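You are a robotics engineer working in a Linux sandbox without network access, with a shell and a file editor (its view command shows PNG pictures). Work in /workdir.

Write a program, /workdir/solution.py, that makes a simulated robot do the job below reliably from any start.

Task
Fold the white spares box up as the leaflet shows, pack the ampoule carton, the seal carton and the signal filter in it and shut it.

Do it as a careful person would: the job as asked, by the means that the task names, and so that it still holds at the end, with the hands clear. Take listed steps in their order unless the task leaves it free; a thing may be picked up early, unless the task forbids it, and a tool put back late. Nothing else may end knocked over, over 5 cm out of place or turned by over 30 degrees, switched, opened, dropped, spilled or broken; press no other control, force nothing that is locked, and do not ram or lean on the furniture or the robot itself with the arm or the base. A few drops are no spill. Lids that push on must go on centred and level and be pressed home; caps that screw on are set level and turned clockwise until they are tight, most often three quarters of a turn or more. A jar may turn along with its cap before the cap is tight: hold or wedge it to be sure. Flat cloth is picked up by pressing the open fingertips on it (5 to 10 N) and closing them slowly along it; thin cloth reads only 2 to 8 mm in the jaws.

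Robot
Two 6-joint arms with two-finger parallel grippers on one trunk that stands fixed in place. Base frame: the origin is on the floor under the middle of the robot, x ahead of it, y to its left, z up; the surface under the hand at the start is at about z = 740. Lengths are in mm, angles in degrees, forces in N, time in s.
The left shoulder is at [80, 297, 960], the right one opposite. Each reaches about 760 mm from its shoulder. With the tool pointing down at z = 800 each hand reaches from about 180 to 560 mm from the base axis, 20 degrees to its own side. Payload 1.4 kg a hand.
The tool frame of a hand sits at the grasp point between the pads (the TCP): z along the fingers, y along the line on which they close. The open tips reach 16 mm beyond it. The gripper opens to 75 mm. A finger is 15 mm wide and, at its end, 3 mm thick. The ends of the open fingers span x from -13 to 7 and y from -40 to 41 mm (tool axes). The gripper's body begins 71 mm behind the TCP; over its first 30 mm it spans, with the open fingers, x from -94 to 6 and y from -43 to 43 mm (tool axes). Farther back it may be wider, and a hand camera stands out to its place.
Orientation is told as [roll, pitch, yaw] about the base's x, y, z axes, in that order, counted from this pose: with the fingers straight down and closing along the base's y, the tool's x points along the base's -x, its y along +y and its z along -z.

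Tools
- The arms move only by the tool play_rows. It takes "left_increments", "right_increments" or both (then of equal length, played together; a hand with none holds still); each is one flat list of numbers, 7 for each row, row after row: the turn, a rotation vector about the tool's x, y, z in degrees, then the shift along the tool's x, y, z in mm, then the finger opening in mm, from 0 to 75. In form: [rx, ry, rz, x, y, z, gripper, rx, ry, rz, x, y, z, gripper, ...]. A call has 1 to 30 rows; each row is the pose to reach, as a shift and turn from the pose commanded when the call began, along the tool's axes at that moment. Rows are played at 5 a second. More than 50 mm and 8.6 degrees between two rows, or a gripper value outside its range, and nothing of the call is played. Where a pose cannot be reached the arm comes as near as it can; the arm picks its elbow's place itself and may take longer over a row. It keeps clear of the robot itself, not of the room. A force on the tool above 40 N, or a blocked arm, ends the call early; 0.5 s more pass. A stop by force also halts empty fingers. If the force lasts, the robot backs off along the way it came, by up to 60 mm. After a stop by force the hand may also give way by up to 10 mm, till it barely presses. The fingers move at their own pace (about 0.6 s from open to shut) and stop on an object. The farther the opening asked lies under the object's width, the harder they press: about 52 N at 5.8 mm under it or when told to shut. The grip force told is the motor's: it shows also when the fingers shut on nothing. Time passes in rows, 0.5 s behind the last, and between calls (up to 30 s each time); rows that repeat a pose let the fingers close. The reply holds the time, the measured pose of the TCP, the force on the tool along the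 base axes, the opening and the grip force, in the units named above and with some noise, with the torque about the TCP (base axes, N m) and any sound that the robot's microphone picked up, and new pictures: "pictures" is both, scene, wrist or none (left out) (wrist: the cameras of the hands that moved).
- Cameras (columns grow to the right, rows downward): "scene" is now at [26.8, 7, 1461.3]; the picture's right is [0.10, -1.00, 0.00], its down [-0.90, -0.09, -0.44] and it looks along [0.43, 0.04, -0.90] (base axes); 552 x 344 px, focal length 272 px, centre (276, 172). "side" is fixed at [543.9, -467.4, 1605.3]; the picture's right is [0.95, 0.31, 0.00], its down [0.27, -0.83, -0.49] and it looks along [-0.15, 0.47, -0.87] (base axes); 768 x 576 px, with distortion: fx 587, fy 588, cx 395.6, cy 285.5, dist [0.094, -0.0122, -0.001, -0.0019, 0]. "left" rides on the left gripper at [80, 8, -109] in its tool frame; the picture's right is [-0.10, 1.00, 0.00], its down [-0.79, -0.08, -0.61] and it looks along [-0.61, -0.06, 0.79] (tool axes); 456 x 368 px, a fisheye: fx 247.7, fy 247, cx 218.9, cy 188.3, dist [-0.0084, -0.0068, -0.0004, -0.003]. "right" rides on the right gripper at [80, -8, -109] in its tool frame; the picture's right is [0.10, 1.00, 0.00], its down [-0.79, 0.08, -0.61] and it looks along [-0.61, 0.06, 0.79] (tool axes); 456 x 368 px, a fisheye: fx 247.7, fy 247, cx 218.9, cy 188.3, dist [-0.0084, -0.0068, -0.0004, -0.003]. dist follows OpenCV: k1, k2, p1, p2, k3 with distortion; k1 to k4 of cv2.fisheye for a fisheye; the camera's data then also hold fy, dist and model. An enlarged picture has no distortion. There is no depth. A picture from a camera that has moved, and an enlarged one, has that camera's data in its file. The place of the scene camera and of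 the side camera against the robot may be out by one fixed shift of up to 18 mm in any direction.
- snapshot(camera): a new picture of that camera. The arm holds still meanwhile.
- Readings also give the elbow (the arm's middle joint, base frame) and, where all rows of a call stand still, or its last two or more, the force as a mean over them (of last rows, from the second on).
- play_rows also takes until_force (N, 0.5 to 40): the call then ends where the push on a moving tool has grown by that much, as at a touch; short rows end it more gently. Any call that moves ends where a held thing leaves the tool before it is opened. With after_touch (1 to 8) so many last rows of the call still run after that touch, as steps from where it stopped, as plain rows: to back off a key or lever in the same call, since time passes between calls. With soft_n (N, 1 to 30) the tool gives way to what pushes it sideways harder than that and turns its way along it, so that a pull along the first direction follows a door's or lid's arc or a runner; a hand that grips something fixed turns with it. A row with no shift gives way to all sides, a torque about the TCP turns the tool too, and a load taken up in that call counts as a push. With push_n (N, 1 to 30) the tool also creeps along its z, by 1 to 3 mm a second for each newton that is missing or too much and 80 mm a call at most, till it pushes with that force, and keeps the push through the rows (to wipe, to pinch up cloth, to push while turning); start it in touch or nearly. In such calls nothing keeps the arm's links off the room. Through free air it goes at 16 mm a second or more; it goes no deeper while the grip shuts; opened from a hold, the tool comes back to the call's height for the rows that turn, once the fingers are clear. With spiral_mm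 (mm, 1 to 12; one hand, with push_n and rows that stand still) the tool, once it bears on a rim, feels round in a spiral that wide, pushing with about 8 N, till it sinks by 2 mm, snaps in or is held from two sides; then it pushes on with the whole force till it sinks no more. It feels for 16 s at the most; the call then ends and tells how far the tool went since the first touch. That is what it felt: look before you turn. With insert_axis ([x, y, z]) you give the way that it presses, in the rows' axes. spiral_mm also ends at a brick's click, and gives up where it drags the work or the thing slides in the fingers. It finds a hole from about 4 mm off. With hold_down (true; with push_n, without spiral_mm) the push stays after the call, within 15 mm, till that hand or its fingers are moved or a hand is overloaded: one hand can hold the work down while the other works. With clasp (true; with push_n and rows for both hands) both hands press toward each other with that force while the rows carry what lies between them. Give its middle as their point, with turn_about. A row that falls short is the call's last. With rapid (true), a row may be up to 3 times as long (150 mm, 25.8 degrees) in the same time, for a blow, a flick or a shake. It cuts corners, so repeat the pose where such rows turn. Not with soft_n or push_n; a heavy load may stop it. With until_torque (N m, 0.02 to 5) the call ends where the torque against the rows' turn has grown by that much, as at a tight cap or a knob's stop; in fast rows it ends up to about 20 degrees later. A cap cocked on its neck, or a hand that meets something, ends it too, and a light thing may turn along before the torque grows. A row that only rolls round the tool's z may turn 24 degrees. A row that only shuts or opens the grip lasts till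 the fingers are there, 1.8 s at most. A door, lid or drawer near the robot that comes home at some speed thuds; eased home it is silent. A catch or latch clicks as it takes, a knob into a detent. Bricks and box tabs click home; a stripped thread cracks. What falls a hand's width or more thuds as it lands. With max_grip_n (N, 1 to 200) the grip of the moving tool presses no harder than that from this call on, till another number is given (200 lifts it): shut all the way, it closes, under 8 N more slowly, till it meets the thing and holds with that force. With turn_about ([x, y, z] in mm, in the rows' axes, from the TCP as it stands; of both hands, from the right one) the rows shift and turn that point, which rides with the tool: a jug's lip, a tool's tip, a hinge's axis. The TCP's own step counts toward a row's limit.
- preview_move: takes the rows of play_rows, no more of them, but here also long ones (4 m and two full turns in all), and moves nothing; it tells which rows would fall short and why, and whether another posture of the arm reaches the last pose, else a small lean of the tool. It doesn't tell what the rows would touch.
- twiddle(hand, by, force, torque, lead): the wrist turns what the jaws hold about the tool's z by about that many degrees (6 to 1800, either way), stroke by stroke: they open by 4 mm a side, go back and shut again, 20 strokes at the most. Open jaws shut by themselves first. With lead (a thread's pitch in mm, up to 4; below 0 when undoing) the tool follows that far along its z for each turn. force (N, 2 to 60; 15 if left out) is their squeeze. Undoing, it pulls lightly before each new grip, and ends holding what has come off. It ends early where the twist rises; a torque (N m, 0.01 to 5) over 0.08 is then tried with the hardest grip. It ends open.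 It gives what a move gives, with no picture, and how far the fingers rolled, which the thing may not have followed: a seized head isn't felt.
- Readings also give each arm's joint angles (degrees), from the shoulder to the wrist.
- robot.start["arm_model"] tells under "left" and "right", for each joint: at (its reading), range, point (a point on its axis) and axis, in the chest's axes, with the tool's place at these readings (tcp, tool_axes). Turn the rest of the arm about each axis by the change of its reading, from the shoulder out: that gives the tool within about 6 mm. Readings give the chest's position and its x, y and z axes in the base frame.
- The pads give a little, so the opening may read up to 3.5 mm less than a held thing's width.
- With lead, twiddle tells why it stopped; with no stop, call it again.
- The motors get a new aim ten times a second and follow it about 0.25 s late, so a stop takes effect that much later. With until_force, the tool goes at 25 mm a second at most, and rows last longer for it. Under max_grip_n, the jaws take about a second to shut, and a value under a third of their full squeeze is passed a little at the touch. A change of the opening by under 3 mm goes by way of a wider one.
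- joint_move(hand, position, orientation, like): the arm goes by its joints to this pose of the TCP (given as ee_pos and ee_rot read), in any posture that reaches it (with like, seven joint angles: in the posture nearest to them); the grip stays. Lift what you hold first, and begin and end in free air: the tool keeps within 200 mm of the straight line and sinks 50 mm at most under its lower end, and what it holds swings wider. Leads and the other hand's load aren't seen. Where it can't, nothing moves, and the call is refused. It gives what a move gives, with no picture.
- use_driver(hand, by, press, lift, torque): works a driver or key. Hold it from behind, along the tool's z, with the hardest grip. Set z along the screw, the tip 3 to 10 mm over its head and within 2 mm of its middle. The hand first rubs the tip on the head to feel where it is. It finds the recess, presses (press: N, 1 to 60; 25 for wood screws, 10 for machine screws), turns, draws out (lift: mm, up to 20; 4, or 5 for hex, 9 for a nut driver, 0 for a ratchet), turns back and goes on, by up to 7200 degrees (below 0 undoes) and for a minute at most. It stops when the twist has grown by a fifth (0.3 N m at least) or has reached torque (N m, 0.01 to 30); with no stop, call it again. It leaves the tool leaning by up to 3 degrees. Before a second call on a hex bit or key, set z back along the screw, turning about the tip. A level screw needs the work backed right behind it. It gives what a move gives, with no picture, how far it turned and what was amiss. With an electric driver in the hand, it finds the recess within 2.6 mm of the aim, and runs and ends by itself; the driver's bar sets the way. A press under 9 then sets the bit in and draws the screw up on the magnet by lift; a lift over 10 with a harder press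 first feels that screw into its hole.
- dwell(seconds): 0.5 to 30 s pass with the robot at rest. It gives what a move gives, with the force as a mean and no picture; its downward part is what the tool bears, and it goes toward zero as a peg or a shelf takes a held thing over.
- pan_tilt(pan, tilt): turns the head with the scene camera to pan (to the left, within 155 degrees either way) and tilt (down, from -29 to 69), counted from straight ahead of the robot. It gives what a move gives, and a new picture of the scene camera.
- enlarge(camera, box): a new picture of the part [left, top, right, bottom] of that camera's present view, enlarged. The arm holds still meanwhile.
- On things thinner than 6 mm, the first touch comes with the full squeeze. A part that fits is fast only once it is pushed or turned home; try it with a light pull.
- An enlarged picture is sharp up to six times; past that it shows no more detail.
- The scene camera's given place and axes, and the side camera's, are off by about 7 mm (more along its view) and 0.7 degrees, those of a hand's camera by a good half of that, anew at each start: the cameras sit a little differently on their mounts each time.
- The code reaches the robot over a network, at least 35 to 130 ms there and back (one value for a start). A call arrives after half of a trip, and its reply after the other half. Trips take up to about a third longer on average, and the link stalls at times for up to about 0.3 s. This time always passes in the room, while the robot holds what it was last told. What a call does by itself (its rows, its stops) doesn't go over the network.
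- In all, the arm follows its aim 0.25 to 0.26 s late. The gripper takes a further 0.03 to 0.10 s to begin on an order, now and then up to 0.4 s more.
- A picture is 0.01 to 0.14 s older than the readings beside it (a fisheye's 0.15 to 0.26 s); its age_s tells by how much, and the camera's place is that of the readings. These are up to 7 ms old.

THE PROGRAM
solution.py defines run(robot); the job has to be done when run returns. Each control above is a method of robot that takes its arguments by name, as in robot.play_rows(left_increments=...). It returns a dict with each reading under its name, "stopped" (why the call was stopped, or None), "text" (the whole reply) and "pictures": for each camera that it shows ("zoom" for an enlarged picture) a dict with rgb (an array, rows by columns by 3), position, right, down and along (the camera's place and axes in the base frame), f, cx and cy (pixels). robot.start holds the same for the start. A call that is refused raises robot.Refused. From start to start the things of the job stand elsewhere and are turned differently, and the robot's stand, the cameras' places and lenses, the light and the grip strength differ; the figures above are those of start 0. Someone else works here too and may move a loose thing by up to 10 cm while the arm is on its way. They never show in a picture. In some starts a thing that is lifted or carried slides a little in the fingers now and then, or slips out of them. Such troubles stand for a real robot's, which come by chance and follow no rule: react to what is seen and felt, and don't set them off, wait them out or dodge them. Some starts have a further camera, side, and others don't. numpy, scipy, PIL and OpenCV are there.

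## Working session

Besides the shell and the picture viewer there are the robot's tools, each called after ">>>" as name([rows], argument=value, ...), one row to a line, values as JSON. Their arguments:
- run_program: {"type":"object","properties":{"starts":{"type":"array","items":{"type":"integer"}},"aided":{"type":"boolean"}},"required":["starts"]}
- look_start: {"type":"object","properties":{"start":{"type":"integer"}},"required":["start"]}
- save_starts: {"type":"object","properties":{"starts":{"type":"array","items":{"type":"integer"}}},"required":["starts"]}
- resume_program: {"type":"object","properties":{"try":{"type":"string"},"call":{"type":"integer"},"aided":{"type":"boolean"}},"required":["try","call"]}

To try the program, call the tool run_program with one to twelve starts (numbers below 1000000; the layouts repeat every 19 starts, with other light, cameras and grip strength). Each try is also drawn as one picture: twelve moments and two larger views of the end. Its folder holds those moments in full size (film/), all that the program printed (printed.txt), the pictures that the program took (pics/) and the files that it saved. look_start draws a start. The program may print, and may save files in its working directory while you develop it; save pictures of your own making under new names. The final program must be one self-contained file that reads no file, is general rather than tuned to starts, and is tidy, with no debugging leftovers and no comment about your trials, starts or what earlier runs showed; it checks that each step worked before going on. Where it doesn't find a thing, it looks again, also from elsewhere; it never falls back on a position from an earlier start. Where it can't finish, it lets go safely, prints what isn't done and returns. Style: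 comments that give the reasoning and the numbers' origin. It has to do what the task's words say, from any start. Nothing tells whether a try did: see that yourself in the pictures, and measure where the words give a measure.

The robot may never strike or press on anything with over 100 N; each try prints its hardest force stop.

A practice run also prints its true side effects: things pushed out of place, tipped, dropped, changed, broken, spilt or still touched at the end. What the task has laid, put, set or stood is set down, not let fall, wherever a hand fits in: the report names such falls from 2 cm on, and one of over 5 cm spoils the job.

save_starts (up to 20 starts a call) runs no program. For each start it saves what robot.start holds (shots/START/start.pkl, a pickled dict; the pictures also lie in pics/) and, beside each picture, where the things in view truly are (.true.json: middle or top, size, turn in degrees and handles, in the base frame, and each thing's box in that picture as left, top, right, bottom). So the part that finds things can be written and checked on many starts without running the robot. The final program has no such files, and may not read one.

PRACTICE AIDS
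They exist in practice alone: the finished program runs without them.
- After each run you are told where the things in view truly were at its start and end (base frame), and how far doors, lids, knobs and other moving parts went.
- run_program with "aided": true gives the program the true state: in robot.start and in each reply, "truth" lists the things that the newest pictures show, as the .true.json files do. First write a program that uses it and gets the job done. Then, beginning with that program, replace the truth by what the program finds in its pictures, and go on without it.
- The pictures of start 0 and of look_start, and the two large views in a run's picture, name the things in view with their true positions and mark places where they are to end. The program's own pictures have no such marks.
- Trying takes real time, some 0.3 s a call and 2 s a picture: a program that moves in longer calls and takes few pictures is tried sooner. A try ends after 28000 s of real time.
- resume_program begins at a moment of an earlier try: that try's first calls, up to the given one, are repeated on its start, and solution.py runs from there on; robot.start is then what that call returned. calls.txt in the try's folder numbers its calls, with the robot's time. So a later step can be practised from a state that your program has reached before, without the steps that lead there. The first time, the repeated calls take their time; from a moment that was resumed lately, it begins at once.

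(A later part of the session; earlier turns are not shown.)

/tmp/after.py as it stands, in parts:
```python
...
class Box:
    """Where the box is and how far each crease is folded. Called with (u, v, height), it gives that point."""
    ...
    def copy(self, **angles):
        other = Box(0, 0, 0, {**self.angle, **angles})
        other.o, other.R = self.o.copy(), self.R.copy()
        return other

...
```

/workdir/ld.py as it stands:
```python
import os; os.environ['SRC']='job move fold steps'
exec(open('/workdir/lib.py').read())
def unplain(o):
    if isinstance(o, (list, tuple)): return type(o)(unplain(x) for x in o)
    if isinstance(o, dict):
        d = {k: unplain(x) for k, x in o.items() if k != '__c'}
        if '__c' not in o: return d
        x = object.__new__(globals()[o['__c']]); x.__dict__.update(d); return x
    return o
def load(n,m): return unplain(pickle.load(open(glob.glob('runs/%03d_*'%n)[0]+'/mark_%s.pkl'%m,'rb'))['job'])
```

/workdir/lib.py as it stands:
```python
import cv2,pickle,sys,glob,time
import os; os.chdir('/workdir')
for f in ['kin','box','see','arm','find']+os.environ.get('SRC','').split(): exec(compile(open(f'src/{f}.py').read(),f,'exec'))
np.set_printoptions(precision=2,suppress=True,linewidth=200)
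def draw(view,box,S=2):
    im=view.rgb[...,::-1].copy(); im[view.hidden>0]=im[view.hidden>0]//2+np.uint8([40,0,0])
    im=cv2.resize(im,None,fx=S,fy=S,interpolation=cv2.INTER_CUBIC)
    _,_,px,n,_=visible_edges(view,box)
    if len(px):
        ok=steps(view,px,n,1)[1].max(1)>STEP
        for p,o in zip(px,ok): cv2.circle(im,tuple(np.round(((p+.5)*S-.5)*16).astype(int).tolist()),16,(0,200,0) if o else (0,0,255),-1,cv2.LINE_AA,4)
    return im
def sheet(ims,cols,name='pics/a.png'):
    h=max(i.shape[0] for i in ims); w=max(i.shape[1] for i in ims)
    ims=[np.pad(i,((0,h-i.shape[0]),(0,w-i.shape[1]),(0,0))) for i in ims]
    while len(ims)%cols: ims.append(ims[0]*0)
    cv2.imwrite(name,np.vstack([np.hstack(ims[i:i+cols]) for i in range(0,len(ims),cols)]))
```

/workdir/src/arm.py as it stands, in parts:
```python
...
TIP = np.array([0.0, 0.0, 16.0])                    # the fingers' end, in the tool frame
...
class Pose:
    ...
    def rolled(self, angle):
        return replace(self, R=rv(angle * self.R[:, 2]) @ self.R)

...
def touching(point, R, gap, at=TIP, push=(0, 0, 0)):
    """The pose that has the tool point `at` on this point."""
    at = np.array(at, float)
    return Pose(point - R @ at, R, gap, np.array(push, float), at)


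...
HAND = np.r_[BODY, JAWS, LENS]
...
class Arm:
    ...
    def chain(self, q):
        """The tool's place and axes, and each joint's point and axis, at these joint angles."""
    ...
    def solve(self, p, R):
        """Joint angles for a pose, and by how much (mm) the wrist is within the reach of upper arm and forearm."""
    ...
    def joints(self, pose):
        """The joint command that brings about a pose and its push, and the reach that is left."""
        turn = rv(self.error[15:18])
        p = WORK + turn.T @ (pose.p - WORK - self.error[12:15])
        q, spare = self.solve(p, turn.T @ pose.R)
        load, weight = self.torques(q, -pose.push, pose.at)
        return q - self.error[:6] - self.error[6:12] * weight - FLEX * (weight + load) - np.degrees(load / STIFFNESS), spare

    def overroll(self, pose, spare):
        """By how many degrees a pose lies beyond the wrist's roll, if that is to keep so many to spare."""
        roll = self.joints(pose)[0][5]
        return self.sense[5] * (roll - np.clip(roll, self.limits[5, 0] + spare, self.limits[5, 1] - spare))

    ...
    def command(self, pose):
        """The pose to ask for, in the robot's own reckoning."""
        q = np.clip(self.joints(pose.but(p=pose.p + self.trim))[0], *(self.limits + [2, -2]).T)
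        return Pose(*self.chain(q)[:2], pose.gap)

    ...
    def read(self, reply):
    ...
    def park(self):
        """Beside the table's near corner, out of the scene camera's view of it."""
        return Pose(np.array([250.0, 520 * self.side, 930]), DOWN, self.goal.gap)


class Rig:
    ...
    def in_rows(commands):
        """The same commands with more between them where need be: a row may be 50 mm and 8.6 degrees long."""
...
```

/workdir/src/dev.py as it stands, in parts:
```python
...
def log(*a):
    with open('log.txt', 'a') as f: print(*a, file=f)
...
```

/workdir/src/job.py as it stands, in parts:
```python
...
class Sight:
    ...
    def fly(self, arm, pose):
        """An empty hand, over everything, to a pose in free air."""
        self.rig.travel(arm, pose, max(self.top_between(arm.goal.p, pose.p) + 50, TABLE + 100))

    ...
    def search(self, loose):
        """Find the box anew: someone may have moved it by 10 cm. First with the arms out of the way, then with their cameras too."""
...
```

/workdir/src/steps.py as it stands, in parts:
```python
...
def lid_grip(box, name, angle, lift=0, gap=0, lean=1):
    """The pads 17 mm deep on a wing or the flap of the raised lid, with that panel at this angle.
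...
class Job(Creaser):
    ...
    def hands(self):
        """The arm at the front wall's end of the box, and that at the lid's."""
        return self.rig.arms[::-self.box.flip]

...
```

View /workdir/runs/075_start63/film.png

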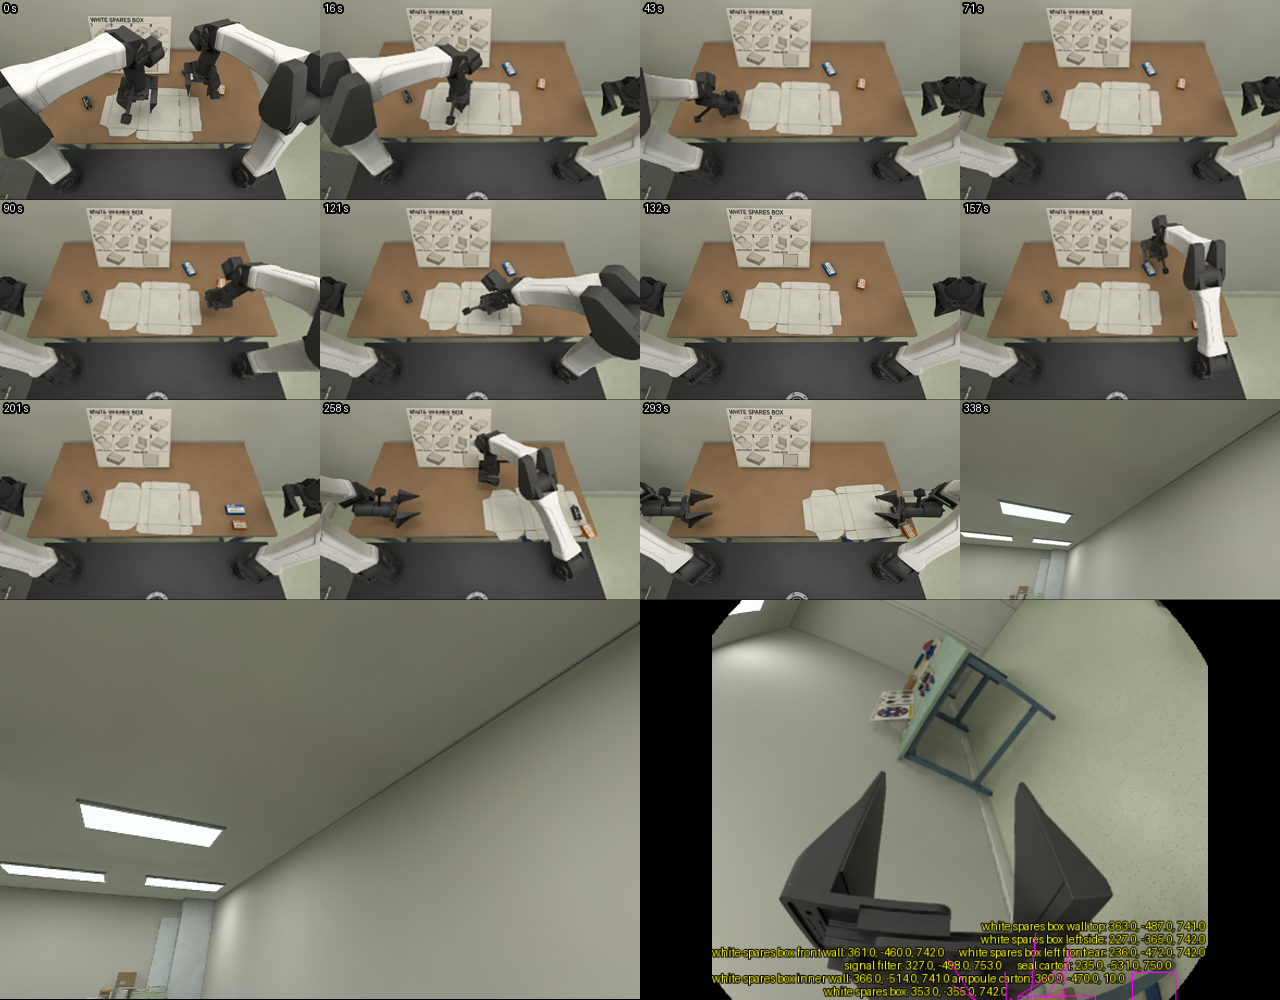

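```bash
cd /workdir && sed -n 118,300p src/move.py
```

```text
            start, end = by_side(self.box, *how), by_side(target, *how)
            rig.must(arm, start, start.but(gap=0))
            rig.must(arm, end.but(gap=0).raised(2), end.but(gap=0), speed=80, spin=20)
            rig.must(arm, end, end, end.raised(70))
            target.angle[how[0]] = np.clip(target.angle[how[0]], 80, 91)      # the pads have drawn it upright
        self.box = target
        self.look(arm)
        return len(how) > 1

    # -- the items
    def packed(self, item, clear=-5):
        """Whether an item lies between the box's walls, this far from those that wings and flap come down along."""
        u, v, _ = self.box.local(item.outline()).T
        return self.box.angle['front'] > 70 and abs(u).max() < 100 - clear and -73 + clear < v.min() and v.max() < 83

    def others(self, name):
        return [item.outline() for item in self.items.values() if item.name != name]

    @staticmethod
    def grip_of(item, turned, gap=75):
        """The hand over an item's middle, closing on its long sides, the tips 4 mm above what it lies on."""
        return Pose(item.p + (20 - item.height / 2) * UP, tool_axes(-UP, turned * np.array([cos(item.yaw), sin(item.yaw), 0])), gap)

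    def draw_near(self, item):
        """An item that upright fingers have no room at is drawn to a better place by leaning ones.

        They press on a carton's top. The filter holds to the table better than to them, so they rake it from behind.
        """
        def drawing(arm, tilt, p):
            """Under a hand that leans by over 40 degrees the camera would meet things, so there it is turned aside."""
            out = unit((item.p - arm.points[0]) * [1, 1, 0])
            aside = arm.side * np.cross(UP, out)
            R = tool_axes(sin(tilt) * out - cos(tilt) * UP, -out if tilt <= 40 else aside)
            if not raked(tilt):
                return touching(p + item.height / 2 * UP, R, 0, push=-7 * UP)
            behind = ((item.outline() - item.p) @ out).max() + 8 + 18 * sin(tilt)
            return touching(p + behind * out + (8 - item.height / 2) * UP, R, 0.5 * np.ptp(item.outline() @ aside) * (tilt <= 40))

        def raked(tilt):
            return item.name == 'signal filter' and tilt > 0

        (arm, tilt), room = self.roomiest(lambda arm, tilt: [(arm, drawing(arm, tilt, item.p).raised(up)) for up in (0, 40)],
                                          [(arm, tilt) for tilt in (*range(10, 66, 5), 0, -10, -20) for arm in self.rig.arms], enough=15)
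        log('draw_near', item.name, arm.name, tilt, 'room %.0f' % room)  # DEV
        if room < -20:
            raise Trouble('the %s is out of reach' % item.name)
        self.park(self.rig.other(arm))
        self.fly(arm, drawing(arm, tilt, item.p).but(gap=75).raised(45))
        before, item = item, self.spot(arm, item.name) or self.locate(item.name)
        if np.linalg.norm(item.p - before.p) > 20:      # it has been moved, and the way to reach it has to be chosen anew
            return

        def merit(p):
            there = replace(item, p=p)
            swept = np.r_[item.outline(), there.outline()]
            clear = [apart(swept, thing) for thing in self.others(item.name) + [self.box.edges()]]
            reach = self.roomiest(lambda turned: [(arm, self.grip_of(there, turned).raised(60))], [(1,), (-1,)])[1]
            return (min(*clear, self.around.off_leaflet(there.outline()), 15)
                    + min(reach, self.around.on_table(p) - 50, self.room(arm, drawing(arm, tilt, p)), 30)
                    - 0.03 * np.linalg.norm(p - item.p))

        # Off a rake it would slip sideways, unless that is drawn nearly straight back.
        home = unit((arm.points[0] - item.p) * [1, 1, 0])
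        goal = max((item.p + rv(turn * UP) @ home * (far + 120)
                    for turn, far in grid((25, 12.5) if raked(tilt) else (180, 12), (90, 15))), key=merit)
        beyond = 20 * raked(tilt) * unit(goal - item.p)     # a raked item trails the fingertips
        self.slide(arm, drawing(arm, tilt, item.p), drawing(arm, tilt, goal + beyond))
        self.items[item.name] = replace(item, p=goal)
        self.locate(item.name)

    def carry(self, arm, name, pose):
        """Bring a held item to a pose, round the leaflet's corner and nowhere higher than it must be. Tells whether it got there."""
        ways, bulk = arm.ways(arm.goal, pose, 11), np.r_[HAND, grid((50, 25), (35, 35), (0, 1))]
        for way in ways:
            while self.around.off_leaflet(way.p + bulk @ way.R.T) < 15:
                way.p = way.p - 10 * self.around.R[:, 0]
        legs = [(ends, self.top_between(ends[0].p, ends[1].p, but=name)) for ends in zip([arm.goal] + ways, ways + [pose])]
        path = [arm.eased(end.but(gap=0).raised(top + 35 - end.p[2])) for ends, top in legs for end in ends]        # 15 mm of air under it
        return self.rig.go(arm, *path, pose, speed=110, laden=True)

    def transfer(self, name, places):
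        """Take an item up and set it down at the first of these places that the hand has room for."""
        rig, item, width = self.rig, self.items[name], ITEMS[name][1]

        def at(thing):
            return lambda arm, turned: [(arm, self.grip_of(thing, turned).raised(up)) for up in (0, 60)]

        for _ in range(3):      # till the hand is over it: it may have been moved
            grips = [way for way in product(rig.arms, (1, -1)) if self.roomiest(at(item), [way])[1] > 0]
            options = [(*way, place, turned) for place in places for way in grips for turned in (1, -1)]
            way, room = self.roomiest(lambda arm, first, place, second: at(item)(arm, first) + at(place)(arm, second), options, enough=6)
            if room < -6:
                return self.draw_near(item)
            arm, first, place, second = way
            self.park(rig.other(arm))
            self.fly(arm, self.grip_of(item, first).raised(60))
            before, item = item, self.spot(arm, name) or (item if self.packed(item) else None)     # in the box the hand shades it
            if item is None:
                raise Trouble('the %s is not where it was' % name)
            item.yaw = before.yaw + (item.yaw - before.yaw + 90) % 180 - 90
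            if np.linalg.norm(item.p - before.p) < 20 and abs(item.yaw - before.yaw) < 20:
                break
        free = all(apart(item.outline(48 - width / 2), thing) > 0 for thing in self.others(name)) and not self.packed(item)
        grip = self.grip_of(item, first, 75 if free else width + 22)
        rig.must(arm, grip.raised(25), grip.raised(12), speed=80)
        rig.settle(arm)
        rig.must(arm, grip, grip, speed=50)
        rig.must(arm, grip.but(gap=0), grip.but(gap=0), max_grip_n=30)
        hand(self, 'grip ' + name, arm)  # DEV
        if not ITEM_HEIGHT - 5 < arm.gap < width + 5:
            raise Trouble('the %s was missed' % name)
        held, down = arm.gap, self.grip_of(place, second, 0).raised(-2)      # a little too low, so that the soft arm touches down
        arm.trim = np.zeros(3)
        if not self.carry(arm, name, down.raised(12)) and arm.gap > held - 8:       # it must not be let go up here
            place, down = item, grip.but(gap=0).raised(-2)
            rig.travel(arm, down.raised(12), self.top_between(arm.p, down.p, but=name) + 35)
        if arm.gap < held - 8:
            self.fallen.add(name)
            item.p[:2] = arm.p[:2]
            raise Trouble('the %s slipped out' % name)
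        rig.settle(arm)
        rig.must(arm, down, down, speed=40)
        hand(self, 'down ' + name, arm)  # DEV
        self.items[name] = place
        opened = down.but(gap=held + 10)
        rig.must(arm, opened, opened, opened.raised(60), opened.raised(65).but(gap=75), opened.raised(65).but(gap=75), max_grip_n=200)
        if self.spot(arm, name) is None:
            self.locate(name)

    def bring(self, name, places, done):
        """Move an item till done(item) holds. After trouble, a slip above all, it is looked for anew."""
        for _ in range(8):
            if done(self.items[name]):
                return
            try:
                self.transfer(name, places())
            except Trouble as trouble:
                log('TROUBLE', trouble, T())  # DEV
                self.stand_clear()
                self.search({})
                self.locate(name)
        if not done(self.items[name]):
            raise Trouble('the %s could not be moved' % name)

    def clear_table(self):
        """Lay the items aside that the blank or a hand would sweep over: from 255 mm before the base to 370 behind it.

        As far as there is room they all go before it. From behind they would have to be carried high over the raised lid.
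        """
        flip, z = self.box.flip, TABLE + ITEM_HEIGHT / 2

        def aside(end, item, margin=0):
            return (end * (flip * item.outline()[:, 1] - HOME[1])).min() > margin + (370 if end > 0 else 255)

        def free(arm, spots):
            return [spot for spot in spots if all(apart(spot.outline(18), thing) > 12 for thing in self.others(spot.name))
                    and min(map(self.around.on_table, spot.outline())) > 25
                    and self.roomiest(lambda turned: [(arm, self.grip_of(spot, turned).raised(up)) for up in (0, 60)], [(1,), (-1,)], 6)[0]]

        def places(name, end):
            """Those next to the robot first, to leave room. The last are on the blank, where one hand can pass an item to the other."""
            arm, item = self.rig.arms[end * flip < 0], self.items[name]
            spots = [Item(name, np.array([x, arm.side * y, z]), yaw)
                     for x in range(270, 531, 20) for y in range(365, 566, 20) for yaw in (90, 0)]
            spots = free(arm, [spot for spot in spots if aside(end, spot, 12) and apart(spot.outline(20), self.box.edges()) > 20])
            spots.sort(key=lambda spot: spot.outline()[:, 0].max() + 0.3 * np.linalg.norm(spot.p - item.p))
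            return spots and spots + free(arm, [Item(name, np.array([x, 0, z + CARD]), yaw)
                                                for x in (350, 380, 320, 410) for yaw in (0, 90)])

        for name in ITEMS:
            self.locate(name)
        # A far one is drawn through the near ones' places.
        for name in sorted(ITEMS, key=lambda name: (flip * self.items[name].p[1] > 0, self.items[name].p[0])):
            end = -1 if aside(-1, self.items[name]) or places(name, -1) else 1
            self.bring(name, partial(places, name, end), partial(aside, end))
```

```bash
cd /workdir && W=200 ./lv 75/71 'MARK fold_lid' 45; grep -c "robot's body" runs/074_start*/log.txt | tr '\n' ' '
```

```text
MARK fold_lid 522 923.2
arrange [0] fine False fits 46 target [375. -70.] 22.5 score 12
move_box right ['side+', -20, -1] room 22
 look41 311/337 173/346 375/450 [389.1 -98.3 -0.4] y6.8 fw=92 bw=41 lid=3 TRUE fw=90 bw=43 w+=1 fl=1 | 386 -97 741 y7 t0
 look42 306/341 155/310 357/384 [375.7 -68.3 -0.3] y21.8 fw=91 bw=41 lid=2 TRUE fw=90 bw=42 w+=1 fl=1 | 372 -67 741 y22 t0
fold_in wing+ lift 0 room 28
 look43 92/169 133/138 407/455 [379.3 -74.2 0.4] y22.4 fw=91 bw=40 lid=3 w+=2 TRUE fw=90 bw=42 w+=1 fl=1 | 374 -68 742 y23 t0
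grip wing+ l t967 [129.1 202.9 111.6] F [-1.3 1.6 0.5] g 2.0 51.2 fw=90 bw=42 w+=1 fl=1 | 374 -68 741 y23 t0
over 158 l t973 [ 66. 197.9 116.5] F [-2.1 3.6 7.3] g 2.0 51.0 fw=90 bw=35 lid=7 w+=155 fl=-7 | 374 -68 741 y23 t0
 look44 217/280 79/82 391/445 [380.3 -73.7 -0.4] y22.5 fw=91 bw=40 w+=94 TRUE fw=90 bw=40 w+=93 fl=-1 | 375 -68 741 y23 t0
arrange [32] fine False fits 26 target [395. -85.] 7.500000000000003 score 11
move_box right ['side-', -20, -1] room 20
 look45 219/249 203/271 271/282 [377. -70.1 -0.4] y22.4 fw=90 bw=41 w+=94 TRUE fw=90 bw=40 w+=93 fl=-1 | 375 -68 741 y23 t0
 look46 232/259 210/315 212/244 [393.3 -83.9 -0.3] y7.8 fw=91 bw=40 w+=94 TRUE fw=90 bw=40 fl=-1 | 390 -80 741 y8 t0
fold_in wing- lift 32 room 15
 look47 149/212 121/133 318/376 [394.1 -85.1 -0.3] y8.4 fw=91 bw=40 w+=94 TRUE fw=90 bw=40 fl=-1 | 390 -81 741 y8 t0
grip wing- l t1045 [-127.9 140.4 153.4] F [ 1.4 0.1 -0.9] g 1.9 50.7 fw=90 bw=63 fl=-1 | 391 -81 741 y9 t0
over 158 l t1051 [-68.5 200.7 116. ] F [-7.7 1.4 1.4] g 1.9 50.9 fw=90 bw=39 w-=154 fl=-13 | 391 -81 741 y9 t0
 look48 155/246 122/133 349/406 [395.6 -85.7 -0.4] y8.3 fw=91 bw=38 w-=90 w+=94 TRUE fw=90 bw=39 w-=92 fl=-1 | 391 -81 741 y9 t0
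fold_in flap lift 0 room 15
 > play_rows left hand out of reach, approached as far as the arm can: row 9 (row 9: the arm would meet the robot's body; short by 12.0 mm and 3.0 degrees)
TROUBLE the left hand was stopped on its way fw=90 bw=39 fl=-1 | 392 -83 741 y9 t0
 resync left [ 0.7 0.4 -0.2]
 look49 524/587 [400.8 -98.8 -0.2] y7.4 fw=91 bw=38 fl=5 w-=90 w+=94 TRUE fw=90 fl=-1 | 396 -94 741 y7 t0
fold_in flap lift 0 room 23
 > play_rows left hand out of reach, approached as far as the arm can: row 10 (row 10: the arm would meet the robot's body; short by 23.0 mm and 6.0 degrees)
TROUBLE the left hand was stopped on its way fw=90 bw=39 fl=-1 | 397 -95 742 y8 t0
 > play_rows left hand out of reach, approached as far as the arm can: row 2 (row 2: the arm would meet the robot's body; short by 18.0 mm and 0.0 degrees)
 resync left [-0.1 -0.2 -0.6]
 look50 528/591 [ 404.9 -114.2 -0.2] y5.8 fw=91 bw=38 lid=-2 fl=5 w-=90 w+=94 TRUE fw=90 fl=-1 | 401 -110 741 y6 t0
fold_in flap lift 0 room 30
 look51 90/191 116/136 498/539 [ 407.7 -115. 0.4] y6.5 fw=91 bw=38 lid=-2 fl=6 w-=91 w+=93 TRUE fw=90 bw=38 fl=-1 | 401 -111 742 y7 t0
grip flap l t1148 [ -9.3 259. 135.7] F [-0.7 -0. -0.7] g 2.1 51.4 fw=90 bw=37 lid=-1 w-=92 fl=5 | 402 -112 742 y7 t0
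over 107 l t1154 [ -8. 224.4 135.6] F [-0.8 7.1 0.6] g 2.1 51.0 fw=90 lid=2 w-=92 w+=93 fl=104 | 402 -111 741 y7 t0
 look52 222/371 118/134 380/422 [ 406.8 -115.3 0.1] y6.8 fw=91 bw=35 lid=2 fl=59 w-=90 w+=92 TRUE fw=90 bw=36 w-=92 fl=58 | 403 -111 741 y7 t0
MARK pack 633 1184.1
 item ampoule carton [ 270.4 -381.3] 90.0 t1191 ('TRUE', [267.0, -380.0, 750.0], 92.0, 0)
 item ampoule carton [ 271.5 -385. ] 91.0 t1196 ('TRUE', [267.0, -380.0, 750.0], 92.0, 0)
grip ampoule carton r t1200 [-166.3 -252.6 3.8] F [0.2 0.7 1.2] g 46.9 25.9 fw=90 bw=36 fl=58 | 403 -111 741 y7 t0
down ampoule carton r t1211 [ 24.9 -24.4 5. ] F [0.2 0.1 1.5] g 46.9 26.3 fw=90 bw=36 | 403 -111 741 y7 t0
 item ampoule carton [ 434.6 -136.5] 7.0 t1214 ('TRUE', [428.0, -134.0, 753.0], -173.0, 0)
 item seal carton [ 310.8 -484.2] 88.0 t1221 ('TRUE', [308.0, -483.0, 750.0], -89.0, 0)
 item seal carton [ 312.5 -488.8] 90.0 t1225 ('TRUE', [308.0, -483.0, 750.0], -89.0, 0)
grip seal carton r t1230 [-137.9 -359.5 4.3] F [-0.2 -0.4 1.6] g 40.4 29.4 fw=90 fl=58 | 403 -111 741 y7 t0
down seal carton r t1241 [24.8 37.3 5.1] F [ 0.7 0.2 -0.5] g 40.4 29.5 fw=90 bw=36 | 403 -111 741 y7 t0
runs/074_start57/log.txt:0 runs/074_start59/log.txt:0 runs/074_start60/log.txt:0 runs/074_start61/log.txt:0 runs/074_start62/log.txt:0 runs/074_start63/log.txt:0 runs/074_start64/log.txt:0 runs/074_start65/log.txt:0 runs/074_start67/log.txt:0 runs/074_start68/log.txt:0 runs/074_start73/log.txt:0 runs/074_start75/log.txt:0 
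```

```bash
cd /workdir && tail -12 runs/075_start63/calls.txt | cut -c1-200; grep -n "def room" -A42 src/job.py; grep -n "def top_between" -A40 src/job.py; grep -n "def search" -A34 src/job.py
```

```text
177 299.0 s enlarge
178 303.4 s enlarge
179 309.3 s play_rows
180 311.3 s play_rows
181 315.7 s play_rows
182 319.2 s play_rows
183 321.2 s play_rows
184 325.6 s play_rows
185 325.6 s enlarge
186 328.5 s pan_tilt
187 333.0 s play_rows
188 337.6 s play_rows
21:    def room(self, arm, pose, beside=None):
22-        """By how much (mm) a pose is within the arm's reach and clear of the platform, the leaflet and the other hand's pose."""
23-        q, spare = arm.joints(pose)
24-        slack = np.minimum(q - arm.limits[:, 0], arm.limits[:, 1] - q).min()
25-        p, R = arm.chain(q)[:2]
26-        points = p + HAND @ R.T
27-        off = (p + GUARDED @ R.T)[:, ::2] - GUARDED_EDGE
28-        platform = min((points - PLATFORM[-1])[:, ::2].max(1).min() - 6, (np.hypot(*off.clip(0).T) + off.max(1).clip(max=0)).min() - 26)
29-        foot = np.linalg.norm(points[:, :2] - arm.points[0, :2], axis=1).min() - 70
30-        tips = np.array([[0, side * (pose.gap / 2 + 3), 16] for side in (-1, 1)])
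31-        leaflet = self.around.off_leaflet(pose.p + np.r_[HAND, tips] @ pose.R.T)
32-        room = min(spare - 10, 3 * slack, platform, foot, leaflet)      # a degree of a joint is worth about 3 mm
33-        if pose.push[2] < 0:    # there must be table under a push, and the wrist counts as blocked from 3 N m on
34-            room = min(room, self.around.on_table(pose.p + pose.R @ pose.at), 20 * (3 - abs(arm.torques(q, pose.push, pose.at)[0][3])))
35-        if beside is not None:      # the robot's guard stops the arms with their axes about 140 mm apart
36-            room = min(room, cdist(arm.forearm(pose), self.rig.other(arm).forearm(beside)).min() - 155)
37-        return room
38-
39-    def top_between(self, a, b, but=None):
40-        """The height that a fingertip must keep between two places. Beyond 65 mm aside only the hand's body can strike."""
41-        if self.box is None:
42-            return TABLE + 50
43-        points = np.vstack([self.box.edges()] + [item.outline() for name, item in self.items.items() if name != but])
44-        way, offset = (b - a)[:2], (points - a)[:, :2]
45-        aside = np.linalg.norm(offset - np.clip(offset @ way / (way @ way + 1), 0, 1)[:, None] * way, axis=1)
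46-        return max(TABLE, (points[:, 2] - np.interp(aside, [65, 75, 130, 140], [0, 55, 55, 300])).max())
47-
48-    def fly(self, arm, pose):
49-        """An empty hand, over everything, to a pose in free air."""
50-        self.rig.travel(arm, pose, max(self.top_between(arm.goal.p, pose.p) + 50, TABLE + 100))
51-
52-    def park(self, *arms):
53-        for arm in arms or self.rig.arms:
54-            if not arm.in_step or np.linalg.norm(arm.goal.p - arm.park().p) > 1:
55-                self.fly(arm, arm.park())
56-
57-    def withdraw(self, arm, back=8):
58-        """After a stop: open, draw back along the fingers, stand the hand upright and lift it."""
59-        arm.trim = np.zeros(3)
60-        drawn = Pose(arm.p - back * arm.R[:, 2], arm.R, min(75, arm.gap + 40))
61-        upright = Pose(drawn.p + 20 * UP, tool_axes(-UP, arm.R[:, 0]), drawn.gap)
62-        self.rig.go(arm, Pose(arm.p, arm.R, drawn.gap), drawn, upright, max_grip_n=200)
63-        self.rig.travel(arm, arm.goal.raised(50), 0)
39:    def top_between(self, a, b, but=None):
40-        """The height that a fingertip must keep between two places. Beyond 65 mm aside only the hand's body can strike."""
41-        if self.box is None:
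42-            return TABLE + 50
43-        points = np.vstack([self.box.edges()] + [item.outline() for name, item in self.items.items() if name != but])
44-        way, offset = (b - a)[:2], (points - a)[:, :2]
45-        aside = np.linalg.norm(offset - np.clip(offset @ way / (way @ way + 1), 0, 1)[:, None] * way, axis=1)
46-        return max(TABLE, (points[:, 2] - np.interp(aside, [65, 75, 130, 140], [0, 55, 55, 300])).max())
47-
48-    def fly(self, arm, pose):
49-        """An empty hand, over everything, to a pose in free air."""
50-        self.rig.travel(arm, pose, max(self.top_between(arm.goal.p, pose.p) + 50, TABLE + 100))
51-
52-    def park(self, *arms):
53-        for arm in arms or self.rig.arms:
54-            if not arm.in_step or np.linalg.norm(arm.goal.p - arm.park().p) > 1:
55-                self.fly(arm, arm.park())
56-
57-    def withdraw(self, arm, back=8):
58-        """After a stop: open, draw back along the fingers, stand the hand upright and lift it."""
59-        arm.trim = np.zeros(3)
60-        drawn = Pose(arm.p - back * arm.R[:, 2], arm.R, min(75, arm.gap + 40))
61-        upright = Pose(drawn.p + 20 * UP, tool_axes(-UP, arm.R[:, 0]), drawn.gap)
62-        self.rig.go(arm, Pose(arm.p, arm.R, drawn.gap), drawn, upright, max_grip_n=200)
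63-        self.rig.travel(arm, arm.goal.raised(50), 0)
64-
65-    def stand_clear(self):
66-        """From wherever the hands are: let go and park them, the upper first. One may be in the other's way, so each has two tries."""
67-        for arm in sorted(self.rig.arms, key=lambda arm: -arm.p[2]) * 2:
68-            with suppress(Trouble):
69-                if arm.p[2] < TABLE + 175 and np.linalg.norm(arm.p - arm.park().p) > 30 or not arm.in_step:
70-                    self.withdraw(arm, np.interp(-arm.R[2, 2], [cos(45), cos(20)], [130, 8]))
71-                self.park(arm)
72-
73-    def watch(self, arm, point):
74-        """Stand a hand aside, with its camera looking at a point where the other hand is to work."""
75-        R = tool_axes([0.25, -arm.side, -0.6], UP)
76-        poses = [Pose(np.array([x, point[1] + arm.side * aside, TABLE + 170]), R, 75) for aside in (340, 300) for x in (300, 340)]
77-        pose = next((pose for pose in poses if self.room(arm, pose) > 5), arm.park())
78-        if np.linalg.norm(pose.p - arm.goal.p) > 30:
79-            self.fly(arm, pose)
172:    def search(self, loose):
173-        """Find the box anew: someone may have moved it by 10 cm. First with the arms out of the way, then with their cameras too."""
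174-        before = self.box
175-        for helpers in ([], self.rig.arms):
176-            self.box = before
177-            for arm in helpers:
178-                self.watch(arm, before(0, 50, 0))
179-                self.rig.rest()
180-            whole, aside = self.scene_view(), [self.rig.hand_view(arm, (3, 0.5)) for arm in helpers]
181-            for _ in range(3):
182-                self.box = likeliest([whole] + aside, self.box, loose, 120, 24)
183-                with suppress(Trouble):
184-                    close = self.scene_view(self.box(0, 50, 30), 700)
185-                    close.doubt = (0, 0)
186-                    return self.match([close] + aside, loose)
187-        raise Trouble('the box was not found')
188-
189-    # -- finding the items
190-    def note(self, view, name):
191-        """An item as a view shows it, or None."""
192-        item = find_item(view, name, self.around, self.items, name in self.fallen)
193-        if item is not None:
194-            self.items[name] = item
195-            noted(item)  # DEV
196-        return item
197-
198-    def spot(self, arm, name):
199-        self.rig.rest()
200-        return self.note(self.rig.hand_view(arm, (0, 0)), name)
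201-
202-    def locate(self, name):
203-        """Find an item: where it was, where the scene picture has its colour, then with each hand from several places."""
204-        def by_scene(places):
205-            return any(self.note(self.scene_view(p, 260), name) for p in places)
206-
```

```bash
cd /workdir && cat t_pv5.py; sed -n 1,50p mk
```

```text
exec(open('/workdir/t_pv4.py').read().split("rng=")[0])
t=np.linspace(0,1,9)[:,None,None]
def hull(y1=63,yt=41,x=-94,zb=-60): return np.linspace(block((6,-7),(-yt,yt),(16,)),block((6,x),(-y1,y1),(zb,)),9).reshape(-1,3)
e=show('hull',lambda a:(sd(world(np.r_[hull(),BODY]),a[0],a[1])-a[2]).min(1),[[150,840,25]])
e=show('hull free',lambda a:(sd(world(np.r_[hull(*a[3:]),BODY]),a[0],a[1])-a[2]).min(1),[[150,840,25,63,41,-94,-60]])
for r,d in zip(G,e):
    if abs(d)>4: print(np.r_[r[0][:2],r[3]].round(),r[4],r[1][:,2].round(2),r[1][:,0].round(2),round(d))
for top,R,gap,t in D:
    if abs(top[0]-252)<1 and abs(top[1]-65)<1: print(top,t)
#!/usr/bin/env python3
# usage: mk [file.py...] [RUNNUMBER[/START]:mark[:stage]] [LAST=stage] [QUIET=1] [KEEP=1]
import sys,glob,base64,pickle,os
os.chdir('/workdir')
fs=[a for a in sys.argv[1:] if a.endswith('.py')]; res=[]; opt=dict(LAST='',QUIET='',KEEP='')
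for a in sys.argv[1:]:
    if '=' in a: k,v=a.split('='); opt[k]=v
    elif ':' in a:
        n,m,*stg=a.split(':'); n,_,st=n.partition('/'); d=glob.glob('runs/%03d_start%s'%(int(n),st or '*'))[0]; b=open(d+'/mark_%s.pkl'%m,'rb').read()
        res.append((stg[0] if stg else m,base64.b64encode(b).decode())); print('try',d,'call',pickle.loads(b)['n'])
src=''.join(open(f).read() for f in ['src/%s.py'%n for n in open('src/ORDER').read().split()]+fs)+'RESUME = %r\n'%res+''.join('%s = %r\n'%kv for kv in opt.items())
compile(src,'solution.py','exec'); open('solution.py','w').write(src)
```

```bash
cd /workdir && cat > t_fl.py <<'E'
exec(open('/workdir/ld.py').read())
import re
rows=[]
for d in sorted(glob.glob('runs/07[45]_start*')):
    if not os.path.exists(d+'/mark_fold_lid.pkl'): continue
    job=unplain(pickle.load(open(d+'/mark_fold_lid.pkl','rb'))['job']); L=open(d+'/log.txt').read().split('\n'); arm=job.hands[1]
    for i,l in enumerate(L):
        if l.startswith('fold_in flap'):
            lk=[x for x in L[:i] if x.startswith('  look')][-1].split('TRUE')[0]
            m=re.search(r'\[\s*(\S+)\s+(\S+)\s+(\S+)\s*\] y(\S+)',lk); A=dict(re.findall(r'(\S+)=(-?\d+)',lk))
            box=Box(float(m[1]),float(m[2]),float(m[4]),job.box.angle).copy(back=float(A['bw']),lid=float(A.get('lid',0)),flap=float(A.get('fl',0)))
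            lift=int(l.split()[3]); name='flap'
            there, steep = lid_grip(box, name, box.angle[name]), lid_grip(box, name, box.angle[name], lift, lean=True)
            pose = touching(there.p + there.R @ TIP, steep.R, 55, [0, 0, 16 + 70]); pose=pose.rolled(-np.clip(arm.overroll(pose, 8), -20, 20))
            s=re.search(r'short by (\S+) mm',L[i+1]); q=arm.joints(pose)[0]; p,R,P,_=arm.chain(q)
            foot=np.linalg.norm((p+HAND@R.T)[:,:2]-arm.points[0,:2],axis=1).min()-70
            rows.append((float(s[1]) if s else 0,d[5:],q.round(),P[3].round(),P[4].round(),round(foot),round(np.linalg.norm(P[4,:2]-arm.points[0,:2]))))
for r in sorted(rows,key=lambda r:r[-1]): print(*r)
print(arm.points,arm.limits)
E
python3 t_fl.py
```

```text
26.0 075_start69 [  2. -50. 161.  16.  70.  35.] [ 129.  297. 1097.] [ 211.  293. 1083.] 24 151
10.0 075_start69 [ -7. -43. 169.  -2.  55.  38.] [ 133.  309. 1057.] [ 216.  319. 1048.] 31 157
12.0 075_start70 [ -1. -43. 169.  -3.  60.  48.] [ 134.  301. 1055.] [ 217.  302. 1047.] 27 157
9.0 075_start58 [-13. -40. 166.   3.  52.  40.] [ 141.  319. 1066.] [ 221.  337. 1050.] 29 165
19.0 075_start67 [ -5. -44. 159.  15.  65.  32.] [ 143.  307. 1100.] [ 225.  314. 1083.] 26 165
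4.0 075_start60 [ -8. -40. 166.   2.  54.  35.] [ 143.  312. 1066.] [ 224.  324. 1052.] 28 166
15.0 075_start75 [  4. -44. 161.  12.  70.  40.] [ 143.  295. 1094.] [ 226.  289. 1078.] 32 166
21.0 075_start75 [  1. -39. 164.   2.  64.  42.] [ 148.  299. 1074.] [ 231.  298. 1060.] 39 171
26.0 075_start72 [-15. -38. 165.   5.  49.  32.] [ 147.  323. 1070.] [ 226.  345. 1051.] 19 172
12.0 075_start71 [ -9. -35. 167.  -1.  53.  36.] [ 150.  314. 1057.] [ 231.  327. 1039.] 28 173
0 075_start67 [ -3. -40. 160.   9.  65.  34.] [ 153.  305. 1092.] [ 235.  309. 1076.] 36 175
0 074_start57 [ 19. -42. 140.  35.  88.  26.] [ 150. -269. 1182.] [ 226. -242. 1160.] 26 176
0 075_start58 [ -7. -36. 164.   0.  58.  42.] [ 153.  311. 1070.] [ 235.  320. 1055.] 44 176
0 075_start74 [ -2. -42. 154.  18.  63.  23.] [ 153.  303. 1121.] [ 236.  306. 1104.] 24 176
0 075_start60 [  0. -37. 163.   1.  63.  37.] [ 155.  299. 1075.] [ 238.  299. 1062.] 46 178
23.0 075_start71 [  0. -34. 162.   1.  63.  37.] [ 162.  300. 1073.] [ 244.  300. 1056.] 45 184
0 075_start75 [  5. -33. 162.  -2.  67.  42.] [ 163.  292. 1074.] [ 245.  285. 1061.] 53 186
0 075_start72 [ -8. -33. 162.   2.  55.  33.] [ 164.  315. 1076.] [ 245.  327. 1058.] 36 187
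0 075_start70 [ 15. -36. 148.  26.  86.  27.] [ 171.  271. 1139.] [ 247.  250. 1112.] 33 194
0 075_start69 [  0. -34. 152.  16.  68.  19.] [ 176.  299. 1117.] [ 256.  298. 1093.] 31 196
0 075_start71 [  1. -26. 162.  -7.  61.  38.] [ 176.  299. 1062.] [ 258.  298. 1045.] 56 198
0 074_start64 [-14. -32. 152.  15.  43.  22.] [ 179.  330. 1114.] [ 257.  350. 1089.] 28 203
0 075_start66 [  1. -31. 146.  23.  69.  17.] [ 192.  298. 1135.] [ 271.  297. 1105.] 32 211
0 074_start65 [-14. -29. 141.  30.  48.   4.] [ 196.  335. 1156.] [ 271.  354. 1123.] 30 217
0 074_start61 [ -5. -26. 145.  18.  52.  19.] [ 207.  314. 1132.] [ 286.  321. 1105.] 48 227
0 074_start63 [ -7. -22. 142.  19.  51.  19.] [ 220.  319. 1133.] [ 298.  329. 1103.] 55 240
0 075_start59 [-19. -10. 153.   2.  37.  18.] [ 221.  356. 1061.] [ 292.  381. 1023.] 45 246
0 074_start68 [ -6. -21. 141.  19.  50.  15.] [ 228.  318. 1135.] [ 305.  327. 1104.] 60 247
0 074_start73 [ -1. -21. 137.  19.  59.  22.] [ 232.  302. 1151.] [ 312.  303. 1127.] 80 253
0 074_start62 [ -5. -17. 141.  14.  49.  20.] [ 241.  315. 1125.] [ 319.  322. 1097.] 76 260
[[  60.   300.1  919.1]
 [  72.6  284.6  960. ]
 [ 156.5  181.6 1188.2]
 [ 315.7  -14.  1193.4]
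 [ 340.9  -44.9 1119.6]
 [ 315.9  -14.6 1084.1]] [[-148.  173.]
 [ -88.  118.]
 [   2.  175.]
 [ -88.   88.]
 [   2.  178.]
 [-118.  118.]]
```

```bash
cd /workdir && cat > t_fl.py <<'E'
exec(open('/workdir/ld.py').read())
import re
rows=[]
for d in sorted(glob.glob('runs/07[45]_start*')):
    if not os.path.exists(d+'/mark_fold_lid.pkl'): continue
    job=unplain(pickle.load(open(d+'/mark_fold_lid.pkl','rb'))['job']); L=open(d+'/log.txt').read().split('\n'); arm=job.hands[1]
    for i,l in enumerate(L):
        if l.startswith('fold_in flap'):
            lk=[x for x in L[:i] if x.startswith('  look')][-1].split('TRUE')[0]
            m=re.search(r'\[\s*(\S+)\s+(\S+)\s+(\S+)\s*\] y(\S+)',lk); A=dict(re.findall(r'(\S+)=(-?\d+)',lk))
            box=job.box=Box(float(m[1]),float(m[2]),float(m[4]),job.box.angle).copy(back=float(A['bw']),lid=float(A.get('lid',0)),flap=float(A.get('fl',0)),**{'wing-':92,'wing+':92})
            lift=int(l.split()[3]); name='flap'
            there, steep = lid_grip(box, name, box.angle[name]), lid_grip(box, name, box.angle[name], lift, lean=True)
            pose = touching(there.p + there.R @ TIP, steep.R, 55, [0, 0, 16 + 70]); pose=pose.rolled(-np.clip(arm.overroll(pose, 8), -20, 20))
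            arm.goal=arm.park(); arm.in_step=True; c=arm.command(arm.goal); arm.sent=c.p,c.R; got=[]
            def play(paths,**k): got.extend(job.rig.in_rows({arm:[arm.command(p) for p in paths[arm]]})[arm]); return True
            job.rig.play=play; job.fly(arm,pose)
            s=re.search(r'row (\d+):.*short by (\S+) mm',L[i+1]); G=[]
            for r in got:
                q=arm.solve(r.p,r.R)[0]; p,R,P,_=arm.chain(q)
                G.append((q,P,np.linalg.norm((p+HAND@R.T)[:,:2]-arm.points[0,:2],axis=1).min()-70,p,R))
            k=int(s[1])-1 if s else len(G)-1
            rows.append((d[5:],s and (int(s[1]),float(s[2])),G))
            print(d[5:],s and s.groups(),len(G),'elbow',' '.join('%d'%g[0][2] for g in G[5:]),'| r3',' '.join('%d'%np.linalg.norm(g[1][3,:2]-arm.points[0,:2]) for g in G[5:]),'| foot',' '.join('%d'%g[2] for g in G[5:]))
pickle.dump(rows,open('/tmp/fl.pkl','wb'))
E
python3 t_fl.py
```

```text
074_start57 None 11 elbow 127 130 134 136 139 139 | r3 144 121 103 97 94 94 | foot 0 -4 -8 3 26 26
074_start61 None 13 elbow 125 129 135 136 138 140 142 144 | r3 173 158 143 144 145 145 147 147 | foot 17 13 20 24 29 38 48 48
074_start62 None 10 elbow 126 131 134 138 140 | r3 190 176 178 181 181 | foot 42 49 59 76 76
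074_start63 None 11 elbow 122 127 132 135 139 142 | r3 192 177 162 161 161 161 | foot 31 27 32 39 54 54
074_start64 None 13 elbow 126 131 138 140 142 145 148 151 | r3 184 163 140 136 131 127 123 122 | foot 30 18 15 16 17 21 27 27
074_start65 None 11 elbow 120 124 129 133 138 140 | r3 189 172 154 147 140 140 | foot 37 23 17 20 29 29
074_start68 None 11 elbow 121 126 131 134 138 140 | r3 196 181 166 166 168 168 | foot 35 29 32 45 60 60
074_start73 None 11 elbow 119 123 128 131 135 137 | r3 198 183 168 169 172 172 | foot 46 45 49 60 79 79
075_start58 ('9', '9.0') 14 elbow 130 135 139 144 149 153 157 162 166 | r3 182 157 140 123 104 97 89 82 82 | foot 17 6 0 -8 -8 0 12 29 29
075_start58 None 14 elbow 130 135 139 144 149 152 156 160 164 | r3 182 157 142 125 108 103 97 93 93 | foot 20 11 4 0 2 12 26 43 43
075_start59 None 14 elbow 121 126 130 134 139 142 145 149 152 | r3 244 224 212 199 185 181 176 170 171 | foot 60 46 38 34 32 36 38 44 44
075_start60 ('9', '4.0') 14 elbow 130 135 139 144 149 153 157 162 166 | r3 184 158 141 123 105 97 90 83 83 | foot 22 8 3 -1 -5 0 11 27 27
075_start60 None 14 elbow 130 135 139 143 148 151 155 159 162 | r3 184 158 142 125 109 103 99 95 95 | foot 23 12 10 3 4 13 27 45 45
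075_start66 None 10 elbow 134 139 142 145 146 | r3 161 142 136 132 132 | foot 12 15 18 32 32
075_start67 ('10', '19.0') 14 elbow 134 137 140 143 146 149 153 157 159 | r3 159 146 132 118 105 97 89 83 83 | foot 12 6 4 -1 -4 0 10 25 25
075_start67 None 14 elbow 131 135 138 142 147 150 153 157 159 | r3 179 160 144 126 109 103 97 92 92 | foot 25 15 9 5 1 7 19 35 35
075_start69 ('10', '26.0') 13 elbow 136 140 144 148 151 154 158 161 | r3 142 124 106 89 81 74 68 68 | foot -1 -5 -12 -14 -6 8 23 23
075_start69 ('8', '10.0') 14 elbow 133 138 142 147 152 155 160 164 169 | r3 167 141 125 108 90 84 78 73 73 | foot 13 0 -3 -9 -10 -1 12 30 30
075_start69 None 10 elbow 138 143 147 151 152 | r3 147 127 120 115 115 | foot 9 11 16 31 31
075_start70 ('8', '12.0') 14 elbow 133 138 143 147 152 156 160 165 169 | r3 166 138 121 104 86 81 76 73 73 | foot 6 0 -10 -13 -4 10 24 26 26
075_start70 None 10 elbow 137 141 144 147 147 | r3 144 125 118 114 114 | foot 5 -1 10 33 33
075_start71 ('9', '12.0') 14 elbow 130 136 140 145 150 154 158 162 166 | r3 190 163 146 129 111 104 97 91 91 | foot 20 6 0 -4 -7 -1 11 28 28
075_start71 ('10', '23.0') 14 elbow 129 134 138 143 148 151 155 159 162 | r3 189 163 147 130 114 109 105 102 102 | foot 21 9 6 0 1 11 25 44 44
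075_start71 None 14 elbow 130 135 139 144 149 152 155 159 162 | r3 191 166 151 136 121 119 117 116 116 | foot 24 13 12 7 10 21 37 56 56
075_start72 ('10', '26.0') 14 elbow 128 134 138 143 148 151 155 160 164 | r3 189 164 148 131 113 105 97 90 89 | foot 26 10 2 0 -7 -4 4 18 18
075_start72 None 14 elbow 128 134 137 142 147 150 154 158 161 | r3 190 166 151 135 119 114 109 105 105 | foot 28 14 9 7 4 10 21 36 36
075_start74 None 12 elbow 136 142 144 146 149 151 153 | r3 131 108 104 100 96 93 93 | foot 1 1 2 6 13 23 23
075_start75 ('9', '15.0') 12 elbow 140 144 148 151 154 158 160 | r3 131 115 99 93 87 83 83 | foot -3 -8 -3 8 23 31 31
075_start75 ('9', '21.0') 14 elbow 133 138 142 146 150 153 157 161 164 | r3 172 147 132 116 100 95 91 88 88 | foot 11 5 -1 -5 0 12 28 39 38
075_start75 None 14 elbow 133 138 142 146 150 153 156 159 162 | r3 174 151 136 122 109 106 104 103 103 | foot 14 10 3 3 11 25 41 53 53
```

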